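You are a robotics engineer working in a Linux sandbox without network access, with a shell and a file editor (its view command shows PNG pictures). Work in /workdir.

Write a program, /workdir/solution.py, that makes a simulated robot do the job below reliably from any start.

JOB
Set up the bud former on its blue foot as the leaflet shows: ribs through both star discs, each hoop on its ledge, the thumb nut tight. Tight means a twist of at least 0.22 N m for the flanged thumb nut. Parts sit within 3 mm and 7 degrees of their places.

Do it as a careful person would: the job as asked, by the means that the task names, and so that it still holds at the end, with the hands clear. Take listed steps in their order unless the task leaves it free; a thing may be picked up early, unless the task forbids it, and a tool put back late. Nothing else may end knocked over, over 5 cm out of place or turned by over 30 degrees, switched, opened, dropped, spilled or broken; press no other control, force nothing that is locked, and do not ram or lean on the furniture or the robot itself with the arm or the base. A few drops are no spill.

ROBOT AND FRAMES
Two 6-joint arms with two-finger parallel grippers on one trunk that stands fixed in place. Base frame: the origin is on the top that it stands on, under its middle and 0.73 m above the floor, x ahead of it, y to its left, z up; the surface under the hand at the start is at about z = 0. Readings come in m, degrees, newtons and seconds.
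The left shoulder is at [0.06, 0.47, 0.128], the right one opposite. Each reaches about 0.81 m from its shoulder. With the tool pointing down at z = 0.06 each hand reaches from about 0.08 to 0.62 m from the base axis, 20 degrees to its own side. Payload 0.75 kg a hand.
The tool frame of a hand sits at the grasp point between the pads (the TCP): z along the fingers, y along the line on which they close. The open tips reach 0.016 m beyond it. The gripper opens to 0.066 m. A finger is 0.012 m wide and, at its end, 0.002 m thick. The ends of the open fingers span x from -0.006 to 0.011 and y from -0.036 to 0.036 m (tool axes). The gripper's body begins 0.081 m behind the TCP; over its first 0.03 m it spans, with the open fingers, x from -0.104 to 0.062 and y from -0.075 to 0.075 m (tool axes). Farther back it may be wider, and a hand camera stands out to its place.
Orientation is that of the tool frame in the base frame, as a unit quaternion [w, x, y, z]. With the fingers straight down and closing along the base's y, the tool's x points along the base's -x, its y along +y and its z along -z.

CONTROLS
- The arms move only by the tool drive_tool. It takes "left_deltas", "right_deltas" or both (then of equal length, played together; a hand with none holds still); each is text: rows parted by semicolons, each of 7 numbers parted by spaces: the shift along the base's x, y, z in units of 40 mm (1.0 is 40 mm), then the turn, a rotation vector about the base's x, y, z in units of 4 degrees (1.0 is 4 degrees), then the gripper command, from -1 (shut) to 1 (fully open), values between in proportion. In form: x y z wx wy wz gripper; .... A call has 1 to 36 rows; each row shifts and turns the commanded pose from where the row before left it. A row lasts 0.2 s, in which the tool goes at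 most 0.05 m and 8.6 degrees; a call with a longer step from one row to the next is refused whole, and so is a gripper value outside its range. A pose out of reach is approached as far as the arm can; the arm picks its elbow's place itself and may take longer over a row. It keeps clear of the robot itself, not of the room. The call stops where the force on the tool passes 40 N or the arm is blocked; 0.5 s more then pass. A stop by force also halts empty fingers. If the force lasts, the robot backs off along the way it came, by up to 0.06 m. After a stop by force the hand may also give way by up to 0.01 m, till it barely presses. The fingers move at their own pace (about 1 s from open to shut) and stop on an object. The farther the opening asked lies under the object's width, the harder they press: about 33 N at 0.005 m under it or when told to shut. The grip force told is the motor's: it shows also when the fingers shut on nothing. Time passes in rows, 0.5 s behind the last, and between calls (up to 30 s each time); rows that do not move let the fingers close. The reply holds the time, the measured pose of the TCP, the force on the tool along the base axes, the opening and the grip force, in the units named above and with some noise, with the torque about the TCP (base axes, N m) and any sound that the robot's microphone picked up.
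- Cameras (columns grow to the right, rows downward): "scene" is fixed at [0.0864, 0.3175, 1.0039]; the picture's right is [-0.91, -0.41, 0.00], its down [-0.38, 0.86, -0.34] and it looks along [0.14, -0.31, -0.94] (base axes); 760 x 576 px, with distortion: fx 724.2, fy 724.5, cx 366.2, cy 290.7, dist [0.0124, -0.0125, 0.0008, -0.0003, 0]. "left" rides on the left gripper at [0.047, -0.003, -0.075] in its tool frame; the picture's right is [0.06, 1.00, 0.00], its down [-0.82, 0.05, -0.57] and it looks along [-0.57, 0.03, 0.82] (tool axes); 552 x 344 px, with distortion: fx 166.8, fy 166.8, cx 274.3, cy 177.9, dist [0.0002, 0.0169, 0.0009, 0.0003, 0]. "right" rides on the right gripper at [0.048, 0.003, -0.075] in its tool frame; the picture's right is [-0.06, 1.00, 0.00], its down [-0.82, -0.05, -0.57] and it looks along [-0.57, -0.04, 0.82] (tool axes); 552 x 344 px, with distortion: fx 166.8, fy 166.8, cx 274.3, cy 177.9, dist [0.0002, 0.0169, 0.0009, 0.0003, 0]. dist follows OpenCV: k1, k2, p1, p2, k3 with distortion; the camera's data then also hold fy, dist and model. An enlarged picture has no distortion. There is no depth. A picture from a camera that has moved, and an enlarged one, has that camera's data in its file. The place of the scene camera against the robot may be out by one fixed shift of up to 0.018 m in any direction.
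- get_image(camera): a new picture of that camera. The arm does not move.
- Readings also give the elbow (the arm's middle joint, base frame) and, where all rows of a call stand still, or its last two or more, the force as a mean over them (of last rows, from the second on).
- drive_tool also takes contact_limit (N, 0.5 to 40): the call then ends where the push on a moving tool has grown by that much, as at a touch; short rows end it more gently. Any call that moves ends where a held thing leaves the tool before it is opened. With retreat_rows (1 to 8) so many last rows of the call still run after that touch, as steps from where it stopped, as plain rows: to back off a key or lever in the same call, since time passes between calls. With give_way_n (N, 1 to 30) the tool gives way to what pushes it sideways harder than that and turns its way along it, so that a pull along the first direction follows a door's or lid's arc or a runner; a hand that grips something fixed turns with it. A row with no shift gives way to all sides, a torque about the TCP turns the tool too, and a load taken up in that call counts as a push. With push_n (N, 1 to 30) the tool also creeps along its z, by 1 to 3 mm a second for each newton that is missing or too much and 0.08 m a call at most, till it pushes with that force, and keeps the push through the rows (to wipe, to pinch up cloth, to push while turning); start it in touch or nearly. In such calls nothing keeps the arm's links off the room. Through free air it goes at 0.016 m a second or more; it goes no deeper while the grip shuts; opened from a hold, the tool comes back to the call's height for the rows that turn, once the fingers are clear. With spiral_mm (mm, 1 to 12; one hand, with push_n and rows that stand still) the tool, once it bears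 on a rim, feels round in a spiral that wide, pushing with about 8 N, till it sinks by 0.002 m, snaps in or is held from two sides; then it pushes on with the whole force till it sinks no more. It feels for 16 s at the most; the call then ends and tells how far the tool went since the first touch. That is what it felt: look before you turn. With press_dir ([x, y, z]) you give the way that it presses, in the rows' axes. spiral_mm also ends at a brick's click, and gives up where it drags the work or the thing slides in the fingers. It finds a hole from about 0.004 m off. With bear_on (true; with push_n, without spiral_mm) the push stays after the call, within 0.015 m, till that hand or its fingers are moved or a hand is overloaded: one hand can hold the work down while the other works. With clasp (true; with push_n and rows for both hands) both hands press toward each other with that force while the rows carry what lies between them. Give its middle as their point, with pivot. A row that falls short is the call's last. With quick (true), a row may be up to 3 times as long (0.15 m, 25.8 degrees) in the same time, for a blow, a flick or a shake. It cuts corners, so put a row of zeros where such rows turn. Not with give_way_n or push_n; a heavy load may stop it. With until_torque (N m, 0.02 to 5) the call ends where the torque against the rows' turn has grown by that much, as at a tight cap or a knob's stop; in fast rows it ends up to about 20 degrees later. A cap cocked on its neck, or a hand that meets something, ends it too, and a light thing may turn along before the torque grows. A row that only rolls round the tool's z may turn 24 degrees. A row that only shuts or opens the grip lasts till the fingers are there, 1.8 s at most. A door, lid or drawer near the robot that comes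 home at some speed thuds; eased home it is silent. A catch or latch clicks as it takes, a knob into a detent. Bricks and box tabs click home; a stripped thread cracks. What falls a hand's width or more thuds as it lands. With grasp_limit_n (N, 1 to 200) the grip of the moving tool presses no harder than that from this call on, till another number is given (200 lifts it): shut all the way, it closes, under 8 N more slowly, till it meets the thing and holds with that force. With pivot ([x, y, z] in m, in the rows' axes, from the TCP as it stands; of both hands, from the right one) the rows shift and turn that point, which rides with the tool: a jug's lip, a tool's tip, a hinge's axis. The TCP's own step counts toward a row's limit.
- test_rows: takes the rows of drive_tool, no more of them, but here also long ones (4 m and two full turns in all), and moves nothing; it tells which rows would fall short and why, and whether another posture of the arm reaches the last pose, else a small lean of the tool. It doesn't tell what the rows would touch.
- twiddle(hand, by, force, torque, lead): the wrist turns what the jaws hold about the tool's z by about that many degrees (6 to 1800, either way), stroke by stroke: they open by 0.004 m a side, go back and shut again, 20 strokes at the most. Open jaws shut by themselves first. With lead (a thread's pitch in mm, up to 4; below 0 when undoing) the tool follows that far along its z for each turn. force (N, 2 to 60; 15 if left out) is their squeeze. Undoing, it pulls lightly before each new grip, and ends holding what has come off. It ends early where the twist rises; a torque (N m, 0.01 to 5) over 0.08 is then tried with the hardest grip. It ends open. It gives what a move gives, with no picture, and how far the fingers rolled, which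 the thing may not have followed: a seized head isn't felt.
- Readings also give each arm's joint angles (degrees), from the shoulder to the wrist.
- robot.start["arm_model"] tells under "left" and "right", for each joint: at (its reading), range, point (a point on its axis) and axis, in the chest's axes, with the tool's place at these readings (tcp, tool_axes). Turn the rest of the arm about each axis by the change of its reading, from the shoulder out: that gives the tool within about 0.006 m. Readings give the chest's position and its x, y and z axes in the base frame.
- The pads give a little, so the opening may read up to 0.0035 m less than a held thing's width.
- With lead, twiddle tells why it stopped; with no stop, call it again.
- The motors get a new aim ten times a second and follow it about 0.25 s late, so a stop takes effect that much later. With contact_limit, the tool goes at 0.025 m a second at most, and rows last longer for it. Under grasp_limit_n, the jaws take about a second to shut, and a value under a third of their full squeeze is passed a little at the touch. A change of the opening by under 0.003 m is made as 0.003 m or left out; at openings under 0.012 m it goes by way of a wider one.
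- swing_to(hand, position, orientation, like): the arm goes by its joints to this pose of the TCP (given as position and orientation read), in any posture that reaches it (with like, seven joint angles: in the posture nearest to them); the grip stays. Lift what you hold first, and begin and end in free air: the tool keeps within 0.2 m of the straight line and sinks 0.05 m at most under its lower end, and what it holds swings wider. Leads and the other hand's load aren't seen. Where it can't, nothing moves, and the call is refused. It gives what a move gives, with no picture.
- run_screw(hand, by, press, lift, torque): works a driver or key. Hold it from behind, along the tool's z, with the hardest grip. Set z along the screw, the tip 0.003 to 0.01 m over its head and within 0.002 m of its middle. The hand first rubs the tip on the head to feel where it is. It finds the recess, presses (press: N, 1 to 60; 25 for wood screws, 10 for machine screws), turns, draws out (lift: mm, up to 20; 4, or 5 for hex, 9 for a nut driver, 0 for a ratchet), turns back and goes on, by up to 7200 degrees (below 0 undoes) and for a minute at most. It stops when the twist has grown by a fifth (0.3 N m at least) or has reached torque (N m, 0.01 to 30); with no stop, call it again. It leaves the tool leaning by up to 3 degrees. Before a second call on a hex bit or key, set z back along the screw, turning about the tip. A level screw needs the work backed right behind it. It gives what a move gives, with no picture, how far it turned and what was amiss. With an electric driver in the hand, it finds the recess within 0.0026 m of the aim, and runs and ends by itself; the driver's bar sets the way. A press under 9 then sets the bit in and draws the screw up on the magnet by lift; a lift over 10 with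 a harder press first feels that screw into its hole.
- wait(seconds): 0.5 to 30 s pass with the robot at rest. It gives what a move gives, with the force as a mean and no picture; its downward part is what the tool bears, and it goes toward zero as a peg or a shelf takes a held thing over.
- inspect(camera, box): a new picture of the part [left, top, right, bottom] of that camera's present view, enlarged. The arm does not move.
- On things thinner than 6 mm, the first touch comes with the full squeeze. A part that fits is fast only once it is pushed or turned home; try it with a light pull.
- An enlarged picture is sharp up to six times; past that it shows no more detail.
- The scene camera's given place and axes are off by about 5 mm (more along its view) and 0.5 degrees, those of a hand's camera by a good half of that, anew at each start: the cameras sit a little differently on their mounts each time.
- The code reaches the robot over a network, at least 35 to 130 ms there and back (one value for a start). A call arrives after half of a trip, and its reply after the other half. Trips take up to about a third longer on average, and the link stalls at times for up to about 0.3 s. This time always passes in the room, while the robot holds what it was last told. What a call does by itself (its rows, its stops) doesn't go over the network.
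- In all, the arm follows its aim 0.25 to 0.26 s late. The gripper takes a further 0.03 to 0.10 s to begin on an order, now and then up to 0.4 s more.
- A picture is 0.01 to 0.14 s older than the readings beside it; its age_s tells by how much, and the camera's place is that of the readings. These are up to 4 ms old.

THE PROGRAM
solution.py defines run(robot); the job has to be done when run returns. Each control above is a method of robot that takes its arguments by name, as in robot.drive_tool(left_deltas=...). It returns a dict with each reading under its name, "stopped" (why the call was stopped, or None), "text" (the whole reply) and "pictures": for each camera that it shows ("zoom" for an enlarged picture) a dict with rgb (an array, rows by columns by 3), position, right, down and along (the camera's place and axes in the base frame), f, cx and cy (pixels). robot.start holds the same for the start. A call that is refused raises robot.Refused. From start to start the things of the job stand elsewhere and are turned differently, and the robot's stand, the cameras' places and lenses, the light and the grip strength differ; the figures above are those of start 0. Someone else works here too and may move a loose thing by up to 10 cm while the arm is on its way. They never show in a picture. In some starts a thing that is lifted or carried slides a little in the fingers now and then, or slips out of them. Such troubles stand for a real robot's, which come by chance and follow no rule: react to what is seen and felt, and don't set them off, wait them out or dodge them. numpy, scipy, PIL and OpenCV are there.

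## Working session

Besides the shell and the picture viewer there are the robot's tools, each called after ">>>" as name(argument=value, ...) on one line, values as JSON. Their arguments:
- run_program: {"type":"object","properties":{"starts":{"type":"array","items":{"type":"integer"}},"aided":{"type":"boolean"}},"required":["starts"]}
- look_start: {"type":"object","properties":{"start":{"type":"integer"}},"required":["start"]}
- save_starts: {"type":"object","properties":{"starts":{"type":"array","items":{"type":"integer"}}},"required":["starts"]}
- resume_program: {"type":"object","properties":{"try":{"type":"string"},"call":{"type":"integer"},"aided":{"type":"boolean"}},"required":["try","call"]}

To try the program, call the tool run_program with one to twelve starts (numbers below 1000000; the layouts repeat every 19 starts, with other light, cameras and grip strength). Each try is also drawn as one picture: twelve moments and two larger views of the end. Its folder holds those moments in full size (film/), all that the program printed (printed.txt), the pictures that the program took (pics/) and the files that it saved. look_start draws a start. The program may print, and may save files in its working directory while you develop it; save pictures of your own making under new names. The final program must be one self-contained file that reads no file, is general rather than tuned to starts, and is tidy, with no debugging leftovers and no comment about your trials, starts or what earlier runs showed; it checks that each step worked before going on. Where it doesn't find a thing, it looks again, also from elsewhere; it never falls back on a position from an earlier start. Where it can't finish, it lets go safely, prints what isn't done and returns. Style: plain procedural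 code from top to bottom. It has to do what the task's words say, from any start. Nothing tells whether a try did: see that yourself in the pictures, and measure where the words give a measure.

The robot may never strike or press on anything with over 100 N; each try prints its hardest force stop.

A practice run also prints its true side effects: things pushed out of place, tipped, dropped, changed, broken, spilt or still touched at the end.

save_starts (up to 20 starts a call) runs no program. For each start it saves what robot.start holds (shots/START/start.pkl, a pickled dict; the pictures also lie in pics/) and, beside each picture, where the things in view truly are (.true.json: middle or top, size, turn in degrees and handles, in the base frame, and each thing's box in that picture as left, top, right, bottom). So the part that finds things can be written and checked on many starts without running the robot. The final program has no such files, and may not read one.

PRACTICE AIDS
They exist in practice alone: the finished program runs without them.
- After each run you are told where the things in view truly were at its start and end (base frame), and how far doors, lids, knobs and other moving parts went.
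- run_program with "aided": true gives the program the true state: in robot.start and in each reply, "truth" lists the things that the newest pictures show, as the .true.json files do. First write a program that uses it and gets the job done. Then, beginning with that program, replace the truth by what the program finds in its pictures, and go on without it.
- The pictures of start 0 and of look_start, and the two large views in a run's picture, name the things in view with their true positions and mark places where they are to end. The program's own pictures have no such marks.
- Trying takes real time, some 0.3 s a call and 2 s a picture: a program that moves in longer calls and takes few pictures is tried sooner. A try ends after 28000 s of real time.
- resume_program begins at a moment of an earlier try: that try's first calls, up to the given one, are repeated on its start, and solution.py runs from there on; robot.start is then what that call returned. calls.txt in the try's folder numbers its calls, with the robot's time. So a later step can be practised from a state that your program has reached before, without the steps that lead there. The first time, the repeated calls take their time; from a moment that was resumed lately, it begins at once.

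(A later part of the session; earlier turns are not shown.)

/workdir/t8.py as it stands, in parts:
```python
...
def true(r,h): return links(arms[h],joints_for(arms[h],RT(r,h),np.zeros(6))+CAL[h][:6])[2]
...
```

```bash
cd /workdir && cat lib0.py && cat dev.py && cat t7.py
```

```text
import numpy as np, time, pickle
from scipy.spatial.transform import Rotation as Rot
LOG=open('log.txt','w')
def log(*a):
    print(*a,file=LOG,flush=True)
S={}
def quatR(q): return Rot.from_quat([q[1],q[2],q[3],q[0]]).as_matrix()
def toolR(yaw,lean=0,side=0):
    # yaw: azimuth of the tool's -x when upright; lean>0 tips the fingers toward that azimuth
    return (Rot.from_euler('z',yaw,degrees=True)*Rot.from_euler('x',side,degrees=True)*Rot.from_euler('y',180-lean,degrees=True)).as_matrix()
def init(robot):
    S['robot']=robot; S['r']=dict(robot.start); S['shots']=[]
    for h in('left','right'):
        S[h]=dict(p=np.array(robot.start[h+'_position']),R=quatR(robot.start[h+'_orientation']),g=1.0)
def read(h): return np.array(S['r'][h+'_position']),quatR(S['r'][h+'_orientation'])
def go(h,p=None,R=None,g=None,step=0.025,tail=1,**k):
    c=S[h]; p=c['p'] if p is None else np.array(p,float); R=c['R'] if R is None else R
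    if g is not None: c['g']=g
    d=p-c['p']; w=Rot.from_matrix(R@c['R'].T).as_rotvec(degrees=True)
    n=int(max(1,np.ceil(np.linalg.norm(d)/step),np.ceil(np.linalg.norm(w)/7)))
    rows=["%f %f %f %f %f %f %f"%(*(d/n/0.04),*(w/n/4),c['g'])]*n+["0 0 0 0 0 0 %f"%c['g']]*tail
    for i in range(0,len(rows),36):
        r=S['robot'].drive_tool(**{h+'_deltas':"; ".join(rows[i:i+36])},**k); S['r'].update(r)
        if r['stopped']: log('STOP',r['text']); break
    c['p']=p;c['R']=R
    pp,RR=read(h)
    log('go',h,p.round(4),'err',((pp-p)*1000).round(1),Rot.from_matrix(RR@R.T).as_rotvec(degrees=True).round(1),r[h+'_joint angles'])
    return r
def proj(p,X):
    d=np.asarray(X,float)-p['position']; z=d@p['along']; x=d@p['right']/z; y=d@p['down']/z
    if 'dist' in p:
        k1,k2,p1,p2,k3=p['dist']; r2=x*x+y*y; s=1+k1*r2+k2*r2*r2
        x,y=x*s+2*p1*x*y+p2*(r2+2*x*x), y*s+p1*(r2+2*y*y)+2*p2*x*y
    return np.stack([p['f']*x+p['cx'],p.get('fy',p['f'])*y+p['cy']],-1)
def keep(tag,cam,p):
    S['shots'].append(dict(tag=tag,cam=cam,pic=p,r={k:v for k,v in S['r'].items() if k not in('pictures','text')}))
    return p
def full(cam,tag=''):
    r=S['robot'].get_image(camera=cam); S['full',cam]=r['pictures'][cam]
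    return keep(tag,cam,r['pictures'][cam])
def campose(cam):
    s=S['robot'].start; p=dict(s['pictures'][cam])
    if cam=='scene': return p
    p0,R0=np.array(s[cam+'_position']),quatR(s[cam+'_orientation']); p1,R1=read(cam); D=R1@R0.T
    p['position']=p1+D@(p['position']-p0)
    for k in('right','down','along'): p[k]=D@p[k]
    return p
def zoom(cam,X,rad,tag=''):
    p=campose(cam); uv=proj(p,X); H,W=p['rgb'].shape[:2]
    s=max(rad/((np.array(X)-p['position'])@p['along'])*p['f'],H/12)
    box=[int(max(0,uv[0]-s*W/H)),int(max(0,uv[1]-s)),int(min(W,uv[0]+s*W/H)),int(min(H,uv[1]+s))]
    r=S['robot'].inspect(camera=cam,box=box)
    log('zoom',len(S['shots']),tag,cam,box)
    return keep(tag,cam,r['pictures']['zoom'])
def save(): pickle.dump(S['shots'],open('shots.pkl','wb'))
def lookfrom(h,eye,X,yaw=None,roll=0):
    # put the hand's camera at eye, looking at X
    a=np.array(X,float)-eye; a/=np.linalg.norm(a)
    az=np.degrees(np.arctan2(a[1],a[0])) if yaw is None else yaw
    R=toolR(az,np.degrees(np.arccos(-a[2]))-34.8+roll)
    return go(h,np.array(eye)-R@np.array([0.047,0,-0.075]),R)
import pickle,glob,sys,time
for f in ('a_geo','b_fit','c_arm'): exec(open(f'/workdir/src/{f}.py').read())
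np.set_printoptions(precision=2,suppress=True,linewidth=170)
def shots(n,s='*'): return pickle.load(open(glob.glob('/workdir/runs/%03d_start%s'%(n,s))[0]+'/shots.pkl','rb'))
def overlay(view,bodies,others=(),sc=2,col=(0,255,0),im=None,text=''):
    if im is None: im=cv2.resize(view['rgb'],None,fx=sc,fy=sc,interpolation=cv2.INTER_CUBIC)
    p,a=seen_edges(view,bodies,others,3000)
    for u,v in (project(view,p)+0.5)*sc-0.5: cv2.circle(im,(int(u*16),int(v*16)),12,col,-1,cv2.LINE_AA,4)
    if text: cv2.putText(im,text,(4,14),0,0.5,(255,255,0),1,cv2.LINE_AA)
    return im
def show(ims,cols=2,name='a'):
    h=max(i.shape[0] for i in ims);w=max(i.shape[1] for i in ims)
    g=np.zeros((h*((len(ims)+cols-1)//cols),w*cols,3),np.uint8)
    for k,i in enumerate(ims): g[(k//cols)*h:(k//cols)*h+i.shape[0],(k%cols)*w:(k%cols)*w+i.shape[1]]=i
    cv2.imwrite(f'/workdir/v/{name}.png',g[...,::-1])
def back(view,uv,z):
    d=view['T'][:3,:3]@np.r_[(np.array(uv)-view['centre'])/view['f'],1]; e=view['T'][:3,3]
    return e+d*(z-e[2])/d[2]
def fit_params(make,par,items,free,reaches=(5,3,2,2),spread=(20,20,20,5,5,5),verbose=True):
    """items: list of [views, T]; each has its own pose."""
    from scipy.optimize import least_squares
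    par=dict(par)
    for reach in reaches:
        body=shape(make(par)); obs=[]
        for it in items:
            it[1],sh,_=fit(it[0],[(body,np.eye(4))],it[1],spread,reaches=(reach,))
            for v in it[0]:
                p,a=seen_edges(v,[(body,it[1])],v.get('fingers',()),1500)
                if len(p)<5: continue
                loc=apply(inv(it[1]),p)
                from scipy.spatial import cKDTree
                idx=cKDTree(body['points']).query(loc)[1]
                uv,n=edge_normals(v,p,a); off,pl=edge_offsets(v,uv,n,reach); k=pl>0.25
                obs.append((it,v,body['rows'][idx[k]],(uv+n*off[:,None])[k],n[k],pl[k]))
        def res(x):
            q=dict(par); q.update(zip(free,x)); C=np.vstack(make(q)); out=[]
            for it,v,r,uv,n,w in obs:
                j=[i is it for i in items].index(True)
                T=nudged(it[1],x[len(free)+6*j:len(free)+6*j+6])
                a,b=C[r[:,1].astype(int)],C[r[:,2].astype(int)]
                out.append(((project(v,apply(T,a+(b-a)*r[:,3:4]))-uv)*n).sum(1)*w)
            return np.concatenate(out+[x[len(free):]*0.02,(x[:len(free)]-[par[k] for k in free])*0.05])
        s=least_squares(res,np.r_[[par[k] for k in free],np.zeros(6*len(items))],loss='cauchy',f_scale=0.5,max_nfev=12,diff_step=None)
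        par.update(zip(free,s.x))
        for j,it in enumerate(items): it[1]=nudged(it[1],s.x[len(free)+6*j:len(free)+6*j+6])
        if verbose: print(reach,'med',np.median(abs(s.fun)).round(3),{k:round(float(v),2) for k,v in par.items()})
    return par
from dev import *
from scipy.optimize import least_squares
st=pickle.load(open('shots/2/start.pkl','rb'))
arms={h:make_arm(st['arm_model'][h],(0,0,.128)) for h in('left','right')}
out=pickle.load(open('v/cal.pkl','rb'))
def grav(arm,q):
    e,w,t=links(arm,q); pts=[((arm['shoulder']+e[:3,3])/2,0.8),((e[:3,3]+w[:3,3])/2,0.75),(w[:3,3]+t[:3,2]*90,0.85)]
    ax=e[:3,1]; g=np.array([0,0,-9.81e-3])
    tq=lambda o,a,k:sum(np.cross(p-o,g*m)@a for p,m in pts[k:])
    return np.array([0,tq(arm['shoulder'],ax,0),tq(e[:3,3],ax,1),tq(w[:3,3],w[:3,2],2),tq(w[:3,3],w[:3,1],2),0])
for s in (2,17):
    R=[x for i,x in enumerate(out[s]) if x[5]>0.8 and (i>=30 or i%10==0)]
    for mode in ('joint','joint+sag','tool','all'):
        def res(x,pr=True):
            F=pose((x[0],x[1],0),(0,0,x[2])); r=[]
            for tag,h,Tr,Tc,Tf,sh in R:
                p=x[3:21] if h=='left' else x[21:39]
                q=joints_for(arms[h],Tr,np.zeros(6))
                Tt=links(arms[h],q+p[:6]+p[12:]*grav(arms[h],q))[2]@pose(p[6:9],p[9:12])
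                r.append(gap(F,Tt@inv(Tr)@Tf)/[.4,.4,.5,.15,.15,.15])
            if not pr: return np.array(r)*[.4,.4,.5,.15,.15,.15]
            sg=np.r_[np.full(6,3 if mode!='tool' else .01),3,3,3,np.full(3,5 if mode in('tool','all') else .3),np.array([.2,.2,.2,1,1,1]) if mode in('joint+sag','all') else np.full(6,1e-3)]
            return np.r_[np.concatenate(r),x[3:21]/sg,x[21:]/sg]
        so=least_squares(res,np.r_[322,-30,0,np.zeros(36)])
        print(s,mode,'cost %.1f'%so.cost,so.x[:3],'rms',res(so.x,False).std(0))
        if mode in('joint+sag','all'): print('   L',so.x[3:21],'\n   R',so.x[21:])
# stiffness
for s in (2,17):
  D=pickle.load(open(f'runs/006_start{s}/data.pkl','rb'))
  for h in arms:
    L=[];Tq=[]
    for d in D:
        r=d[2];o=r[h+'_orientation'];T=np.eye(4);T[:3,:3]=Rotation.from_quat([*o[1:],o[0]]).as_matrix();T[:3,3]=np.array(r[h+'_position'])*1000
        q=joints_for(arms[h],T,d[1][h]); J=np.array([gap(T,links(arms[h],q+0.01*e)[2])*100 for e in np.eye(6)]); J[:,:3]*=57.3e-3
        Tq.append(J@np.r_[r[h+'_contact_force'],r[h+'_torque']]); L.append(d[1][h]-q)
    L=np.array(L);Tq=np.array(Tq)
    print(s,h,'Nm/deg',np.array([np.polyfit(L[:,j],Tq[:,j],1)[0] for j in range(6)]),'corr',np.array([np.corrcoef(L[:,j],Tq[:,j])[0,1] for j in range(6)]),'max',Tq.max(0),Tq.min(0))
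```

```bash
cd /workdir && cat t3.py t6.py t9.py t10.py t8.py | cut -c1-260
```

```text
from dev import *
S=shots(5); I=np.eye(4)
V=lambda k:make_view(S[k]['pic'])
def star(p):
    R,rs,w,h=p['R'],p['rs'],p['w'],p['h']
    a=np.degrees(np.arcsin(w/R))
    b=(rs,w); b2=apply(spin(45),[rs,-w,0])[:2]
    tooth=prism([b]+[R*heading(t)[:2] for t in np.linspace(a,45-a,6)]+[b2],0,p['t'])
    core=prism([(h,-h),b2*[1,-1]*1.0,(rs,-w),b,b2,(h,h),rs*heading(45)[:2],rs*heading(-45)[:2]],0,p['t'])
    return around([tooth],8)+around([core],4)
def sleeve(p): return tube(p['ri'],p['R'],0,p['H'],32)
def nut(p): return [prism(circle(p['R'],32),0,p['h'])]+tube(p['ri'],p['rk'],p['h'],p['H'],12)
def hoop(p):
    ring=[[p['R']+p['w']*np.cos(a),0,p['w']*np.sin(a)] for a in np.arange(12)*np.pi/6]
    return around([np.vstack([ring,apply(spin(7.5),ring)])],48)
ims=[]
def do(make,par,ks,P,yaws,free,reach=40):
    body=shape(make(par)); items=[]
    for k in ks:
        v=V(k); T,sh,C=match(v,[(body,I)],[pose(P,(0,0,y)) for y in yaws],reach,(15,15,15,2,2,5)); items.append([[v],T])
    par=fit_params(make,par,items,free,reaches=(8,5,3,2,2),verbose=False,spread=(15,15,15,2,2,5)); print({k:round(float(v),2) for k,v in par.items()})
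    body=shape(make(par))
    for vv,T in items: print('   ',T[:3,3]-P,turn_of(T),fit(vv,[(body,I)],T,(1,1,1,1,1,1))[1])
    ims.append(overlay(items[-1][0][0],[(body,items[-1][1])],sc=1.4))
do(star,dict(R=42,rs=19.5,w=3.5,h=5.5,t=8),(0,1),(278,245,24),(-3,0,3),['rs','w','h','t'])
do(star,dict(R=33,rs=19.5,w=3.5,h=5.5,t=8),(2,3),(483,250,24),(-3,0,3),['rs','w','h','t'])
do(sleeve,dict(R=12,ri=7.6,H=36),(4,5),(233,332,0),(0,),['ri','H'])
do(nut,dict(R=27,h=4,ri=4.4,rk=15,H=20),(12,13),(454,-48,0),(0,10,20),['h','ri','rk','H'])
do(hoop,dict(R=68.5,w=2),(9,10),(284,-223,30),(0,),['w'])
do(hoop,dict(R=39.5,w=2),(9,10),(284,-223,30),(0,),['w'])
show(ims)
from dev import *
st=pickle.load(open('shots/2/start.pkl','rb'))
arms={h:make_arm(st['arm_model'][h],(0,0,.128)) for h in('left','right')}
def RT(r,h):
    o=r[h+'_orientation'];T=np.eye(4);T[:3,:3]=Rotation.from_quat([*o[1:],o[0]]).as_matrix();T[:3,3]=np.array(r[h+'_position'])*1000;return T
def make(p):
    R,h,r0,r1,w,t,hs,a,zs,rt,zt,ch=[p[k] for k in 'R h r0 r1 w t hs a zs rt zt ch'.split()]
    sock=[block(r0-t,r1+t,w,w+t,h,h+hs),block(r0-t,r1+t,-w-t,-w,h,h+hs),block(r0-t,r0,-w,w,h,h+hs),block(r1,r1+t,-w,w,h,h+hs)]
    tip=np.vstack([prism(circle(rt,24),zs,zt-ch),prism(circle(rt-ch,24),zt,zt)[:24]])
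    return [prism(circle(R,72),0,h),block(-a,a,-a,a,h,zs),tip]+around(sock,8)
par={'R': 75.0, 'h': 14.36, 'r0': 19.68, 'r1': 46.65, 'w': 3.43, 't': 2.87, 'hs': 13.41, 'a': 4.82, 'zs': 153.71, 'rt': 3.93, 'zt': 171.5, 'ch': 1}
items=pickle.load(open('v/items.pkl','rb'))
par=fit_params(make,par,items,[k for k in par if k!='R'],reaches=(4,3,2),verbose=False); print({k:round(float(v),2) for k,v in par.items()})
body=shape(make(par)); I=np.eye(4)
out={}
for s in (2,17):
    R=[]
    for sh in shots(6,s):
        v=make_view(sh['pic']); T,share,C=match(v,[(body,I)],[pose((322,-32,0),(0,0,a)) for a in (-6,-3,0,3,6)],40,(20,20,20,5,5,5))
        T,share,C=fit([v],[(body,I)],T,(20,20,20,5,5,5),reaches=(3,2,2))
        R.append((sh['tag'],sh['cam'],RT(sh['r'],sh['cam']),v['T'],T,share))
    out[s]=R
    print(s,np.sqrt(np.diag(C)))
    for j in range(6):
        seg=R[5*j:5*j+5]; F=seg[0][4]
        Q=[joints_for(arms['right'],F@inv(x[4])@x[2],np.zeros(6))-joints_for(arms['right'],x[2],np.zeros(6)) for x in seg]
        print(j,'true-read',np.array(Q)[:,j],'foot shift',np.array([norm(x[4][:3,3]-F[:3,3]) for x in seg]))
    for x in R[30:]: print(x[1],joints_for(arms[x[1]],x[2],np.zeros(6)).round(),x[4][:3,3],turn_of(x[4]),round(x[5],2))
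pickle.dump(out,open('v/cal.pkl','wb'))
from t8 import *
from scipy.optimize import least_squares
from scipy.spatial import cKDTree
I=np.eye(4)
def finger(p,w,s):
    a=[[x,w/2+y,p['zt']] for x in (p['x0'],p['x1']) for y in (0,p['tt'])]
    b=[[p['xb0'],w/2+p['yi'],-28],[p['xb1'],w/2+p['yi'],-28],[p['xo0'],w/2+p['yo'],-28],[p['xo1'],w/2+p['yo'],-28]]
    return np.array(a+b)*[1,s,1]
def make(p,w): return [finger(p,w+p['dw'],1),finger(p,w+p['dw'],-1)]
par=dict(zt=16.5,x0=-2,x1=8,tt=1.5,xb0=-22,xb1=20,xo0=-22,xo1=20,yi=4,yo=26,dw=0)
S=shots(4); S5=shots(5)
obsv=[(S[18],'left'),(S[21],'left'),(S[23],'left'),(S[25],'left'),(S[24],'left'),(S[26],'left'),(S[15],'right'),(S[3],'right'),(S5[7],'left'),(S5[8],'left'),(S5[10],'right')]
items=[]
for s,h in obsv:
    items.append([cview(s),true(s['r'],h),s['r'][h+'_grip_width']*1000,h,s['cam']])
print([i[2] for i in items])
free=list(par); off=np.zeros(9)
def TT(it,off):
    if it[3]!=it[4]: return nudged(it[1],np.r_[off[6:9],0,0,0])
    return it[1]@pose(off[:3] if it[3]=='left' else off[3:6])
for reach in (14,10,6,4,3,2):
    obs=[]
    for it in items:
        body=shape(make(par,it[2])); v=it[0]; T=TT(it,off)
        k=body['points'][:,2]>-26
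        for key in ('points','along','n1','n2','rows'): body[key]=body[key][k]
        p,a=seen_edges(v,[(body,T)],(),1500); idx=cKDTree(body['points']).query(apply(inv(T),p))[1]
        uv,n=edge_normals(v,p,a); o,pl=edge_offsets(v,uv,n,reach); k=pl>0.3
        obs.append((it,body['rows'][idx[k]],(uv+n*o[:,None])[k],n[k],pl[k]))
    def res(x):
        q=dict(zip(free,x)); out=[]
        for it,r,uv,n,w in obs:
            C=np.vstack(make(q,it[2])); a,b=C[r[:,1].astype(int)],C[r[:,2].astype(int)]
            out.append(((project(it[0],apply(TT(it,x[len(free):]),a+(b-a)*r[:,3:4]))-uv)*n).sum(1)*w)
        return np.concatenate(out+[x[len(free):]*np.array([3]*6+[.5]*3)])
    s=least_squares(res,np.r_[[par[k] for k in free],off],loss='cauchy',f_scale=reach/4); par=dict(zip(free,s.x)); off=s.x[len(free):]
print(np.median(abs(s.fun)),{k:round(float(v),2) for k,v in par.items()},off)
show([overlay(dict(items[i][0],rgb=(255*(items[i][0]['rgb']/255)**0.6).astype(np.uint8)),[(shape(make(par,items[i][2])),TT(items[i],off))],sc=1.4) for i in (1,2,3,6)])
from t8 import *
import json
from PIL import Image
I=np.eye(4)
def slab(pts): return np.array([[r,y,z] for y in(-3,3) for r,z in pts],float)
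def ribp(p):
    g=lambda k:(p['r'+k],p['z'+k])
    return [slab([(20,0),(46,0),(46,p['za']),(20,p['za'])]),
      slab([(20,p['za']),(46,p['za']),g('b'),g('c'),(72,p['zd']),(72,p['z1']),(20,p['z1'])]),
      slab([(20,p['z1']),(p['r1'],p['z1']),(p['r1'],p['ze']),g('f'),(p['R2'],p['z2']),(20,p['z2'])]),
      slab([(20,p['z2']),(p['r2'],p['z2']),(p['r2'],p['zg']),g('h'),(p['R3'],p['z3']),(20,p['z3'])]),
      slab([(20,p['z3']),(p['r3'],p['z3']),(p['r3'],p['zi']),(p['rt'],140),(20,140)])]
def make(p):
    one=ribp(p)+[block(p['s0'],p['s1'],-p['sw'],p['sw'],0,p['sh'])]
    return [x+[0,36*k,0] for k in range(8) for x in one]+[block(p['b0'],p['b1'],-p['be'],252+p['be'],-12,0)]
par=dict(za=15,rb=62,zb=25,rc=71,zc=42,zd=50,z1=54.5,r1=66.5,ze=60,rf=64,zf=78,R2=60,z2=89.5,r2=54,zg=94,rh=49.5,zh=109,R3=44,z3=119.5,r3=38,zi=123.5,rt=28.5,s0=16.7,s1=49.3,sw=6.3,sh=13,b0=3,b1=63,be=22)
S=shots(5); T0=pose((129,134,12),(0,0,-91.6))@pose((-46,0,0))
body=shape(make(par),2.5); items=[]
vs=[cview(S[k]) for k in (6,7,8,15)]
j=json.load(open('runs/002_start2/pics/009_zoom.json')); j['rgb']=np.array(Image.open('runs/002_start2/pics/009_zoom.png').convert('RGB')); v=make_view(j); v['T'][:3,3]+=(12,12,0); vs.append(v)
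fing=lambda w:shape([np.array([[x,(w/2+y)*s,z] for x,y,z in [(-2.6,0,16),(7.6,0,16),(-2.6,1.7,16),(7.6,1.7,16),(-31,7,-48),(31,7,-48),(-31,30,-48),(31,30,-48)]]) for s in(1,-1)])
for v,k in zip(vs,(6,7,8,15)): v['fingers']=[(fing(64),true(S[k]['r'],S[k]['cam']))]
for v in vs:
    T,sh,C=match(v,[(body,I)],[T0],25,(8,8,8,1,1,1)); print(gap(T0,T),sh); items.append([[v],T])
par=fit_params(make,par,items,list(par),reaches=(6,4,3,2,2),verbose=False,spread=(8,8,8,1,1,1)); print({k:round(float(v),2) for k,v in par.items()})
body=shape(make(par),2.5)
for vv,T in items: print(gap(T0,T),fit(vv,[(body,I)],T,(1,1,1,1,1,1))[1])
show([overlay(items[i][0][0],[(body,items[i][1])],items[i][0][0].get('fingers',()),sc=1.5 if i<4 else 0.9) for i in (0,1,3,4)])
from dev import *
st=pickle.load(open('shots/2/start.pkl','rb'))
arms={h:make_arm(st['arm_model'][h],(0,0,.128)) for h in('left','right')}
CAL=dict(left=np.array([0.75,-0.08,0.35,-1.09,1.83,1.66,4.16,2.26,1.92,-0.14,-0.12,0.02]),right=np.array([-0.16,-0.28,0.23,0.92,-0.41,-0.25,2.03,0.53,-0.49,-0.07,0.08,0]))
def RT(r,h):
    o=r[h+'_orientation'];T=np.eye(4);T[:3,:3]=Rotation.from_quat([*o[1:],o[0]]).as_matrix();T[:3,3]=np.array(r[h+'_position'])*1000;return T
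def true(r,h): return links(arms[h],joints_for(arms[h],RT(r,h),np.zeros(6))+CAL[h][:6])[2]
def cview(s):
    v=make_view(s['pic']); h=s['cam']
    if h!='scene': v['T']=true(s['r'],h)@pose(CAL[h][6:9],CAL[h][9:12])@inv(RT(s['r'],h))@v['T']
    return v
if __name__=='__main__':
  S=shots(5); T=pose((129,134,12),(0,0,-92))@pose((-46,0,0)); ims=[]
  for k in (6,7):
    v=cview(S[k]); r,z=np.meshgrid(np.arange(0,90,0.2),np.arange(155,-15,-0.2))
    im=sample(v['rgb'],project(v,apply(T,np.dstack([r,r*0-3,z]))))
    for a in range(0,90,10): im[::4,a*5]=(0,255,0); cv2.putText(im,str(a),(a*5+2,12),0,0.4,(0,255,0))
    for a in range(-10,155,10): im[(155-a)*5,::4]=(0,255,0); cv2.putText(im,str(a),(2,(155-a)*5-2),0,0.4,(0,255,0))
    ims.append(im)
  S=shots(4)
  for k,ax in ((18,0),(21,1)):
    v=cview(S[k]); T=true(S[k]['r'],'left'); a,z=np.meshgrid(np.arange(-65,65,0.2),np.arange(-140,30,0.2))
    P=np.dstack([a,a*0+33*np.sign(apply(inv(T),v['T'][:3,3])[1]),z]) if ax==0 else np.dstack([a*0,a,z])
    im=sample(v['rgb'],project(v,apply(T,P))); im=(255*(im/255)**0.6).astype(np.uint8)
    for a in range(-60,65,10): im[::4,(a+65)*5]=(0,255,0); cv2.putText(im,str(a),((a+65)*5+2,12),0,0.4,(0,255,0))
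    for a in range(-130,30,10): im[(140+a)*5,::4]=(0,255,0); cv2.putText(im,str(a),(2,(140+a)*5-2),0,0.4,(0,255,0))
    ims.append(im)
  cv2.imwrite('v/a.png',cv2.resize(np.hstack(ims)[...,::-1],None,fx=0.85,fy=0.85,interpolation=cv2.INTER_AREA))
```

View /workdir/start0/pics/000_scene.png

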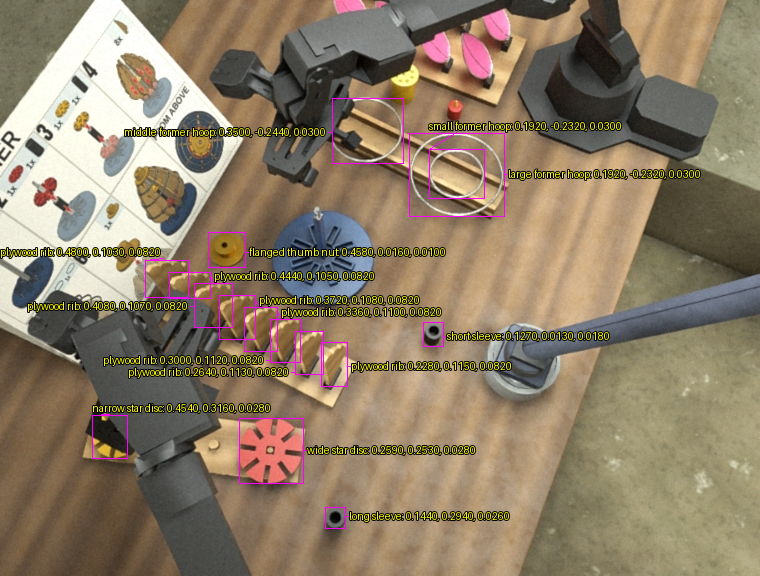

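```bash
cd /workdir && ls runs runs/005_start2 v shots/0 shots/0/pics; cat shots/0/pics/000_scene.true.json | head -c 3000
```

```text
runs:
002_start2
003_start2
004_start2
005_start2
006_start17
006_start2

runs/005_start2:
calls.txt
film
film.png
log.txt
pics
printed.txt
shots.pkl
solution.py

shots/0:
pics
start.pkl

shots/0/pics:
000_left.json
000_left.png
000_left.true.json
000_right.json
000_right.png
000_right.true.json
000_scene.json
000_scene.png
000_scene.true.json

v:
a.png
b.png
cal.pkl
g0.png
g12.png
g16.png
g4.png
g8.png
items.pkl
{"time_s": 0.0, "things": [{"name": "plywood rib", "centre": [0.228, 0.115, 0.082], "size": [0.052, 0.006, 0.14], "yaw": -93.0, "tilt": 0, "foot_top_z": [0.012, 0.152], "box": [321, 342, 347, 386]}, {"name": "plywood rib", "centre": [0.264, 0.113, 0.082], "size": [0.052, 0.006, 0.14], "yaw": -93.0, "tilt": 0, "foot_top_z": [0.012, 0.152], "box": [295, 331, 323, 374]}, {"name": "plywood rib", "centre": [0.3, 0.112, 0.082], "size": [0.052, 0.006, 0.14], "yaw": -93.0, "tilt": 0, "foot_top_z": [0.012, 0.152], "box": [270, 319, 300, 362]}, {"name": "plywood rib", "centre": [0.336, 0.11, 0.082], "size": [0.052, 0.006, 0.14], "yaw": -93.0, "tilt": 0, "foot_top_z": [0.012, 0.152], "box": [244, 307, 277, 351]}, {"name": "plywood rib", "centre": [0.372, 0.108, 0.082], "size": [0.052, 0.006, 0.14], "yaw": -93.0, "tilt": 0, "foot_top_z": [0.012, 0.152], "box": [219, 295, 255, 339]}, {"name": "plywood rib", "centre": [0.408, 0.107, 0.082], "size": [0.052, 0.006, 0.14], "yaw": -93.0, "tilt": 0, "foot_top_z": [0.012, 0.152], "box": [194, 283, 232, 327]}, {"name": "plywood rib", "centre": [0.444, 0.105, 0.082], "size": [0.052, 0.006, 0.14], "yaw": -93.0, "tilt": 0, "foot_top_z": [0.012, 0.152], "box": [169, 272, 210, 298]}, {"name": "plywood rib",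 "centre": [0.48, 0.103, 0.082], "size": [0.052, 0.006, 0.14], "yaw": -93.0, "tilt": 0, "foot_top_z": [0.012, 0.152], "box": [145, 260, 188, 297]}, {"name": "short sleeve", "centre": [0.127, 0.013, 0.018], "size": [0.024, 0.024, 0.036], "yaw": 45.0, "tilt": 0, "foot_top_z": [0.0, 0.036], "box": [423, 322, 443, 346]}, {"name": "wide star disc", "centre": [0.259, 0.253, 0.028], "size": [0.084, 0.084, 0.008], "yaw": -162.0, "tilt": 0, "foot_top_z": [0.024, 0.032], "box": [239, 418, 303, 483]}, {"name": "long sleeve", "centre": [0.144, 0.294, 0.026], "size": [0.024, 0.024, 0.052], "yaw": -108.0, "tilt": 0, "foot_top_z": [0.0, 0.052], "box": [325, 507, 345, 528]}, {"name": "narrow star disc", "centre": [0.454, 0.316, 0.028], "size": [0.066, 0.066, 0.008], "yaw": -162.0, "tilt": 0, "foot_top_z": [0.024, 0.032], "box": [92, 415, 127, 458]}, {"name": "large former hoop", "centre": [0.192, -0.232, 0.03], "size": [0.143, 0.143, 0.006], "yaw": 176.0, "tilt": 0, "foot_top_z": [0.027, 0.033], "box": [409, 133, 504, 216]}, {"name": "middle former hoop", "centre": [0.35, -0.244, 0.03], "size": [0.117, 0.117, 0.006], "yaw": 176.0, "tilt": 0, "foot_top_z": [0.027, 0.033], "box": [332, 98, 403, 163]}, {"name": "small former hoop", "centre": [0.192, -0.232, 0.03], "size": [0.085, 0.085, 0.006], "yaw": 176.0, "tilt": 0, "foot_top_z": [0.027, 0.033], "box": [429, 149, 484, 198]}, {"name": "flanged thumb nut", "centre": [0.458, 0.016, 0.01], "size": [0.054, 0.054, 0.02], "yaw": 96.0, "tilt": 0, "foot_top_z": [0.0, 0.02], "box": [208, 232, 245, 267]}]}
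```

```bash
cd /workdir && python3 - <<'E'
import json,glob,pickle,numpy as np
for s in range(19):
    T={}
    ribs=set()
    for f in glob.glob(f'shots/{s}/pics/*.true.json'):
        for t in json.load(open(f))['things']:
            if t['name']=='plywood rib': ribs.add((round(t['centre'][0]*1000),round(t['centre'][1]*1000),t['yaw']))
            else: T[t['name']]=(*[round(c*1000) for c in t['centre'][:2]],int(t['yaw']))
    ribs=sorted(ribs)
    g=lambda k,n=2:T.get(k,('?',))[:n]
    st=pickle.load(open(f'shots/{s}/start.pkl','rb'))
    print(s,'rib',len(ribs),ribs[0],ribs[-1][:2],'ss',g('short sleeve'),'ls',g('long sleeve'),'nut',g('flanged thumb nut'),'wd',g('wide star disc',3),'nd',g('narrow star disc'),'LH',g('large former hoop',3),'MH',g('middle former hoop'),'cam',(np.array(st['pictures']['scene']['position'])*1000).round().astype(int).tolist(), 'sh',np.round(np.array(st['arm_model']['left']['point'][1])*1000).tolist(),np.round(np.array(st['chest position'])*1000).tolist())
E
ls pics | head; cat runs/006_start2/printed.txt | tail -30 | cut -c1-400
```

```text
0 rib 8 (228, 115, -93.0) (480, 103) ss (127, 13) ls (144, 294) nut (458, 16) wd (259, 253, -162) nd (454, 316) LH (192, -232, 176) MH (350, -244) cam [86, 318, 1004] sh [60.0, 470.0, 0.0] [0.0, 0.0, 128.0]
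1 rib 8 (76, 90, -85.0) (327, 114) ss (215, 22) ls (459, 56) nut (122, -29) wd (252, 260, -177) nd (456, 270) LH (218, -230, 180) MH (376, -232) cam [-547, -784, 1438] sh [60.0, 470.0, 0.0] [-0.0, -0.0, 128.0]
2 rib 8 (129, 134, -92.0) (381, 127) ss (233, 332) ls (453, 47) nut (454, -48) wd (278, 245, -179) nd (483, 250) LH (284, -223, 176) MH (441, -233) cam [-51, 131, 1007] sh [60.0, 470.0, 0.0] [0.0, 0.0, 128.0]
3 rib 8 (120, 88, -82.0) (370, 125) ss (528, -13) ls (238, 325) nut (191, -149) wd (317, 247, -175) nd (521, 265) LH (334, -205, -177) MH (492, -197) cam [86, -93, 1054] sh [60.0, 470.0, 0.0] [0.0, 0.0, 128.0]
4 rib 8 (190, 157, -94.0) (441, 141) ss (335, 347) ls (384, 390) nut (451, 67) wd (227, 277, -171) nd (429, 310) LH (182, -162, -174) MH (339, -146) cam [-83, -875, 811] sh [60.0, 470.0, 0.0] [0.0, -0.0, 128.0]
5 rib 8 (176, 100, -86.0) (427, 119) ss (99, 91) ls (477, 62) nut (118, 269) wd (241, 285, -177) nd (445, 297) LH (267, -219, -175) MH (424, -204) cam [-107, 395, 891] sh [60.0, 470.0, 0.0] [0.0, -0.0, 128.0]
6 rib 8 (202, 87, -84.0) (453, 115) ss (177, -3) ls (487, 263) nut (54, 94) wd (214, 322, 159) nd (406, 250) LH (195, -216, 177) MH (353, -223) cam [107, -107, 980] sh [60.0, 470.0, 0.0] [-0.0, -0.0, 128.0]
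7 rib 8 (227, 96, -81.0) (476, 134) ss (339, 307) ls (267, 316) nut (192, -56) wd (220, 245, 180) nd (425, 245) LH (147, -196, 179) MH (305, -199) cam [-390, -498, 1059] sh [60.0, 470.0, 0.0] [0.0, -0.0, 128.0]
8 rib 8 (159, 105, -90.0) (411, 106) ss (149, 255) ls (321, 324) nut (101, -3) wd (238, 252, 177) nd (443, 243) LH (239, -212, 171) MH (395, -236) cam [-91, 416, 853] sh [60.0, 470.0, 0.0] [-0.0, -0.0, 128.0]
9 rib 8 (164, 120, -95.0) (415, 98) ss (476, 320) ls (240, 331) nut (508, -112) wd (271, 234, -176) nd (475, 247) LH (196, -208, 171) MH (352, -233) cam [-426, -818, 1414] sh [60.0, 470.0, 0.0] [-0.0, 0.0, 128.0]
10 rib 8 (284, 158, -92.0) (536, 149) ss (390, 364) ls (227, 107) nut (95, 120) wd (290, 318, 177) nd (495, 307) LH (320, -175, -177) MH (478, -166) cam [98, -148, 950] sh [60.0, 470.0, 0.0] [0.0, 0.0, 128.0]
11 rib 8 (184, 122, -98.0) (434, 89) ss (304, 337) ls (487, 255) nut (99, -36) wd (181, 258, -179) nd (386, 263) LH (282, -203, -178) MH (440, -198) cam [-516, -917, 1207] sh [60.0, 470.0, 0.0] [0.0, 0.0, 128.0]
12 rib 8 (176, 200, -90.0) (428, 201) ss (350, 413) ls (434, 440) nut (74, 298) wd (237, 325, -176) nd (441, 341) LH (207, -141, -177) MH (365, -133) cam [-424, -683, 1436] sh [60.0, 470.0, 0.0] [-0.0, 0.0, 128.0]
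13 rib 8 (227, 123, -97.0) (477, 92) ss (213, -40) ls (146, 34) nut (147, 148) wd (216, 303, 164) nd (414, 247) LH (201, -225, -175) MH (358, -211) cam [-208, 47, 1292] sh [60.0, 470.0, 0.0] [-0.0, -0.0, 128.0]
14 rib 8 (173, 102, -83.0) (423, 132) ss (155, 315) ls (288, 323) nut (176, -52) wd (209, 244, -180) nd (414, 245) LH (264, -232, -179) MH (422, -229) cam [120, -37, 1013] sh [60.0, 470.0, 0.0] [0.0, 0.0, 128.0]
15 rib 8 (213, 134, -93.0) (464, 121) ss (451, -23) ls (285, 330) nut (112, 126) wd (256, 253, 179) nd (461, 249) LH (210, -207, 170) MH (365, -235) cam [73, -138, 983] sh [60.0, 470.0, 0.0] [0.0, -0.0, 128.0]
16 rib 8 (243, 104, -89.0) (495, 109) ss (213, 44) ls (497, 324) nut (185, -63) wd (251, 238, -179) nd (456, 243) LH (259, -232, -175) MH (417, -217) cam [97, -277, 963] sh [60.0, 470.0, 0.0] [0.0, 0.0, 128.0]
17 rib 8 (196, 129, -88.0) (448, 136) ss (190, 337) ls (469, -29) nut (450, 46) wd (273, 271, 177) nd (478, 260) LH (278, -228, -180) MH (436, -226) cam [-43, 131, 978] sh [60.0, 470.0, 0.0] [-0.0, -0.0, 128.0]
18 rib 8 (265, 136, -91.0) (517, 132) ss (485, 339) ls (473, -19) nut (505, 57) wd (181, 254, 178) nd (386, 247) LH (292, -218, 179) MH (450, -222) cam [-74, -29, 986] sh [60.0, 470.0, 0.0] [0.0, 0.0, 128.0]
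```

View /workdir/runs/005_start2/film.png

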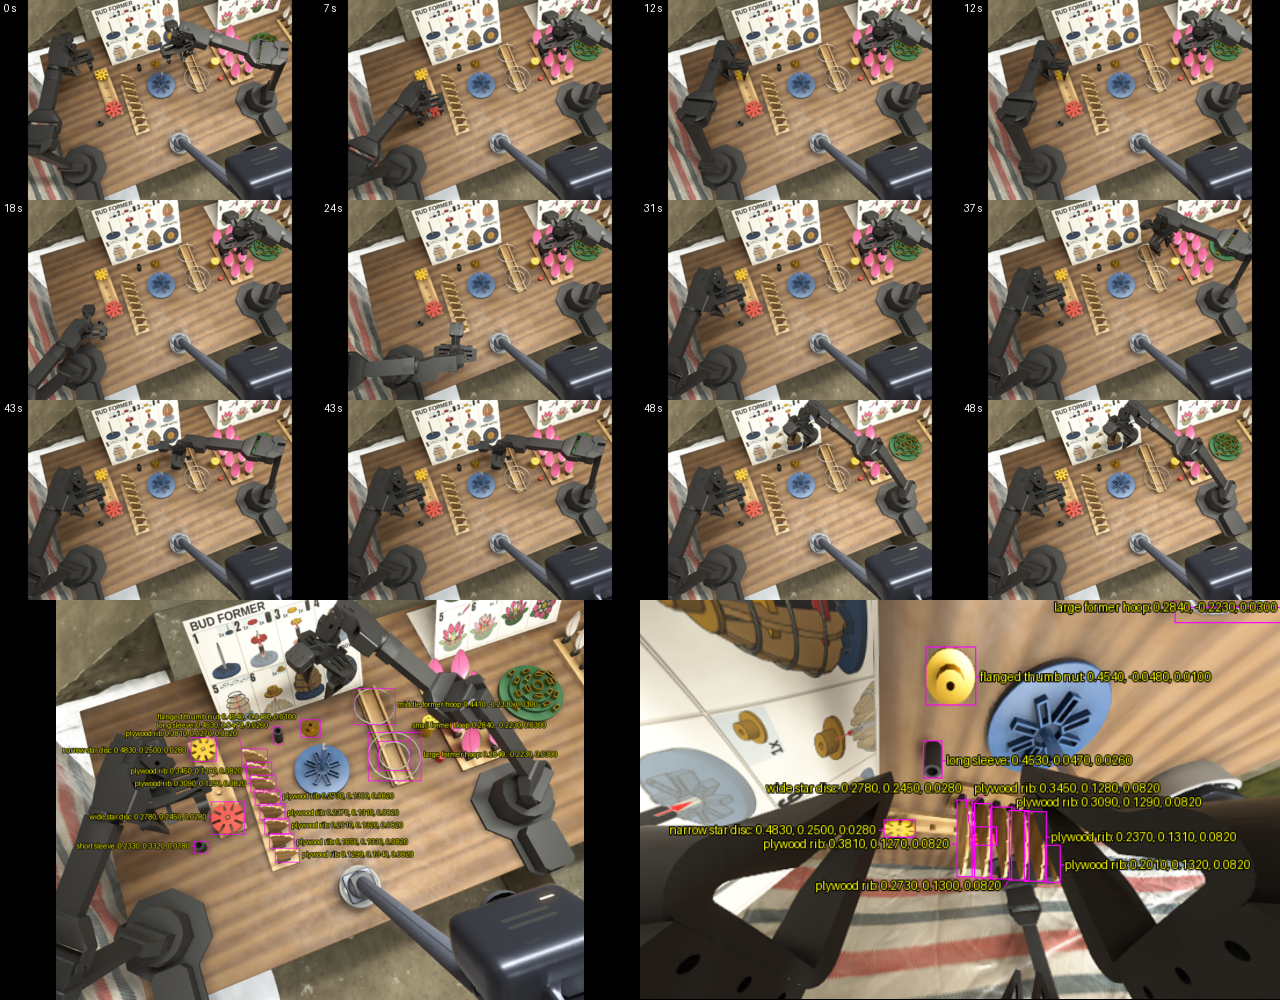

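```bash
cd /workdir && python3 mont.py v/a.png 4 0.6 $(for s in 0 1 2 3 4 5 6 7 8 9 10 11; do echo shots/$s/pics/000_scene.png; done) && python3 mont.py v/b.png 4 0.6 $(for s in 12 13 14 15 16 17 18; do echo shots/$s/pics/000_scene.png; done); cat mont.py
```

```text
import sys
from PIL import Image
out=sys.argv[1]; cols=int(sys.argv[2]); sc=float(sys.argv[3])
ims=[Image.open(f).convert('RGB') for f in sys.argv[4:]]
ims=[i.resize((int(i.width*sc),int(i.height*sc)),Image.LANCZOS) for i in ims]
w=max(i.width for i in ims);h=max(i.height for i in ims)
rows=(len(ims)+cols-1)//cols
g=Image.new('RGB',(w*cols,h*rows))
for k,i in enumerate(ims): g.paste(i,((k%cols)*w,(k//cols)*h))
g.save(out)
```

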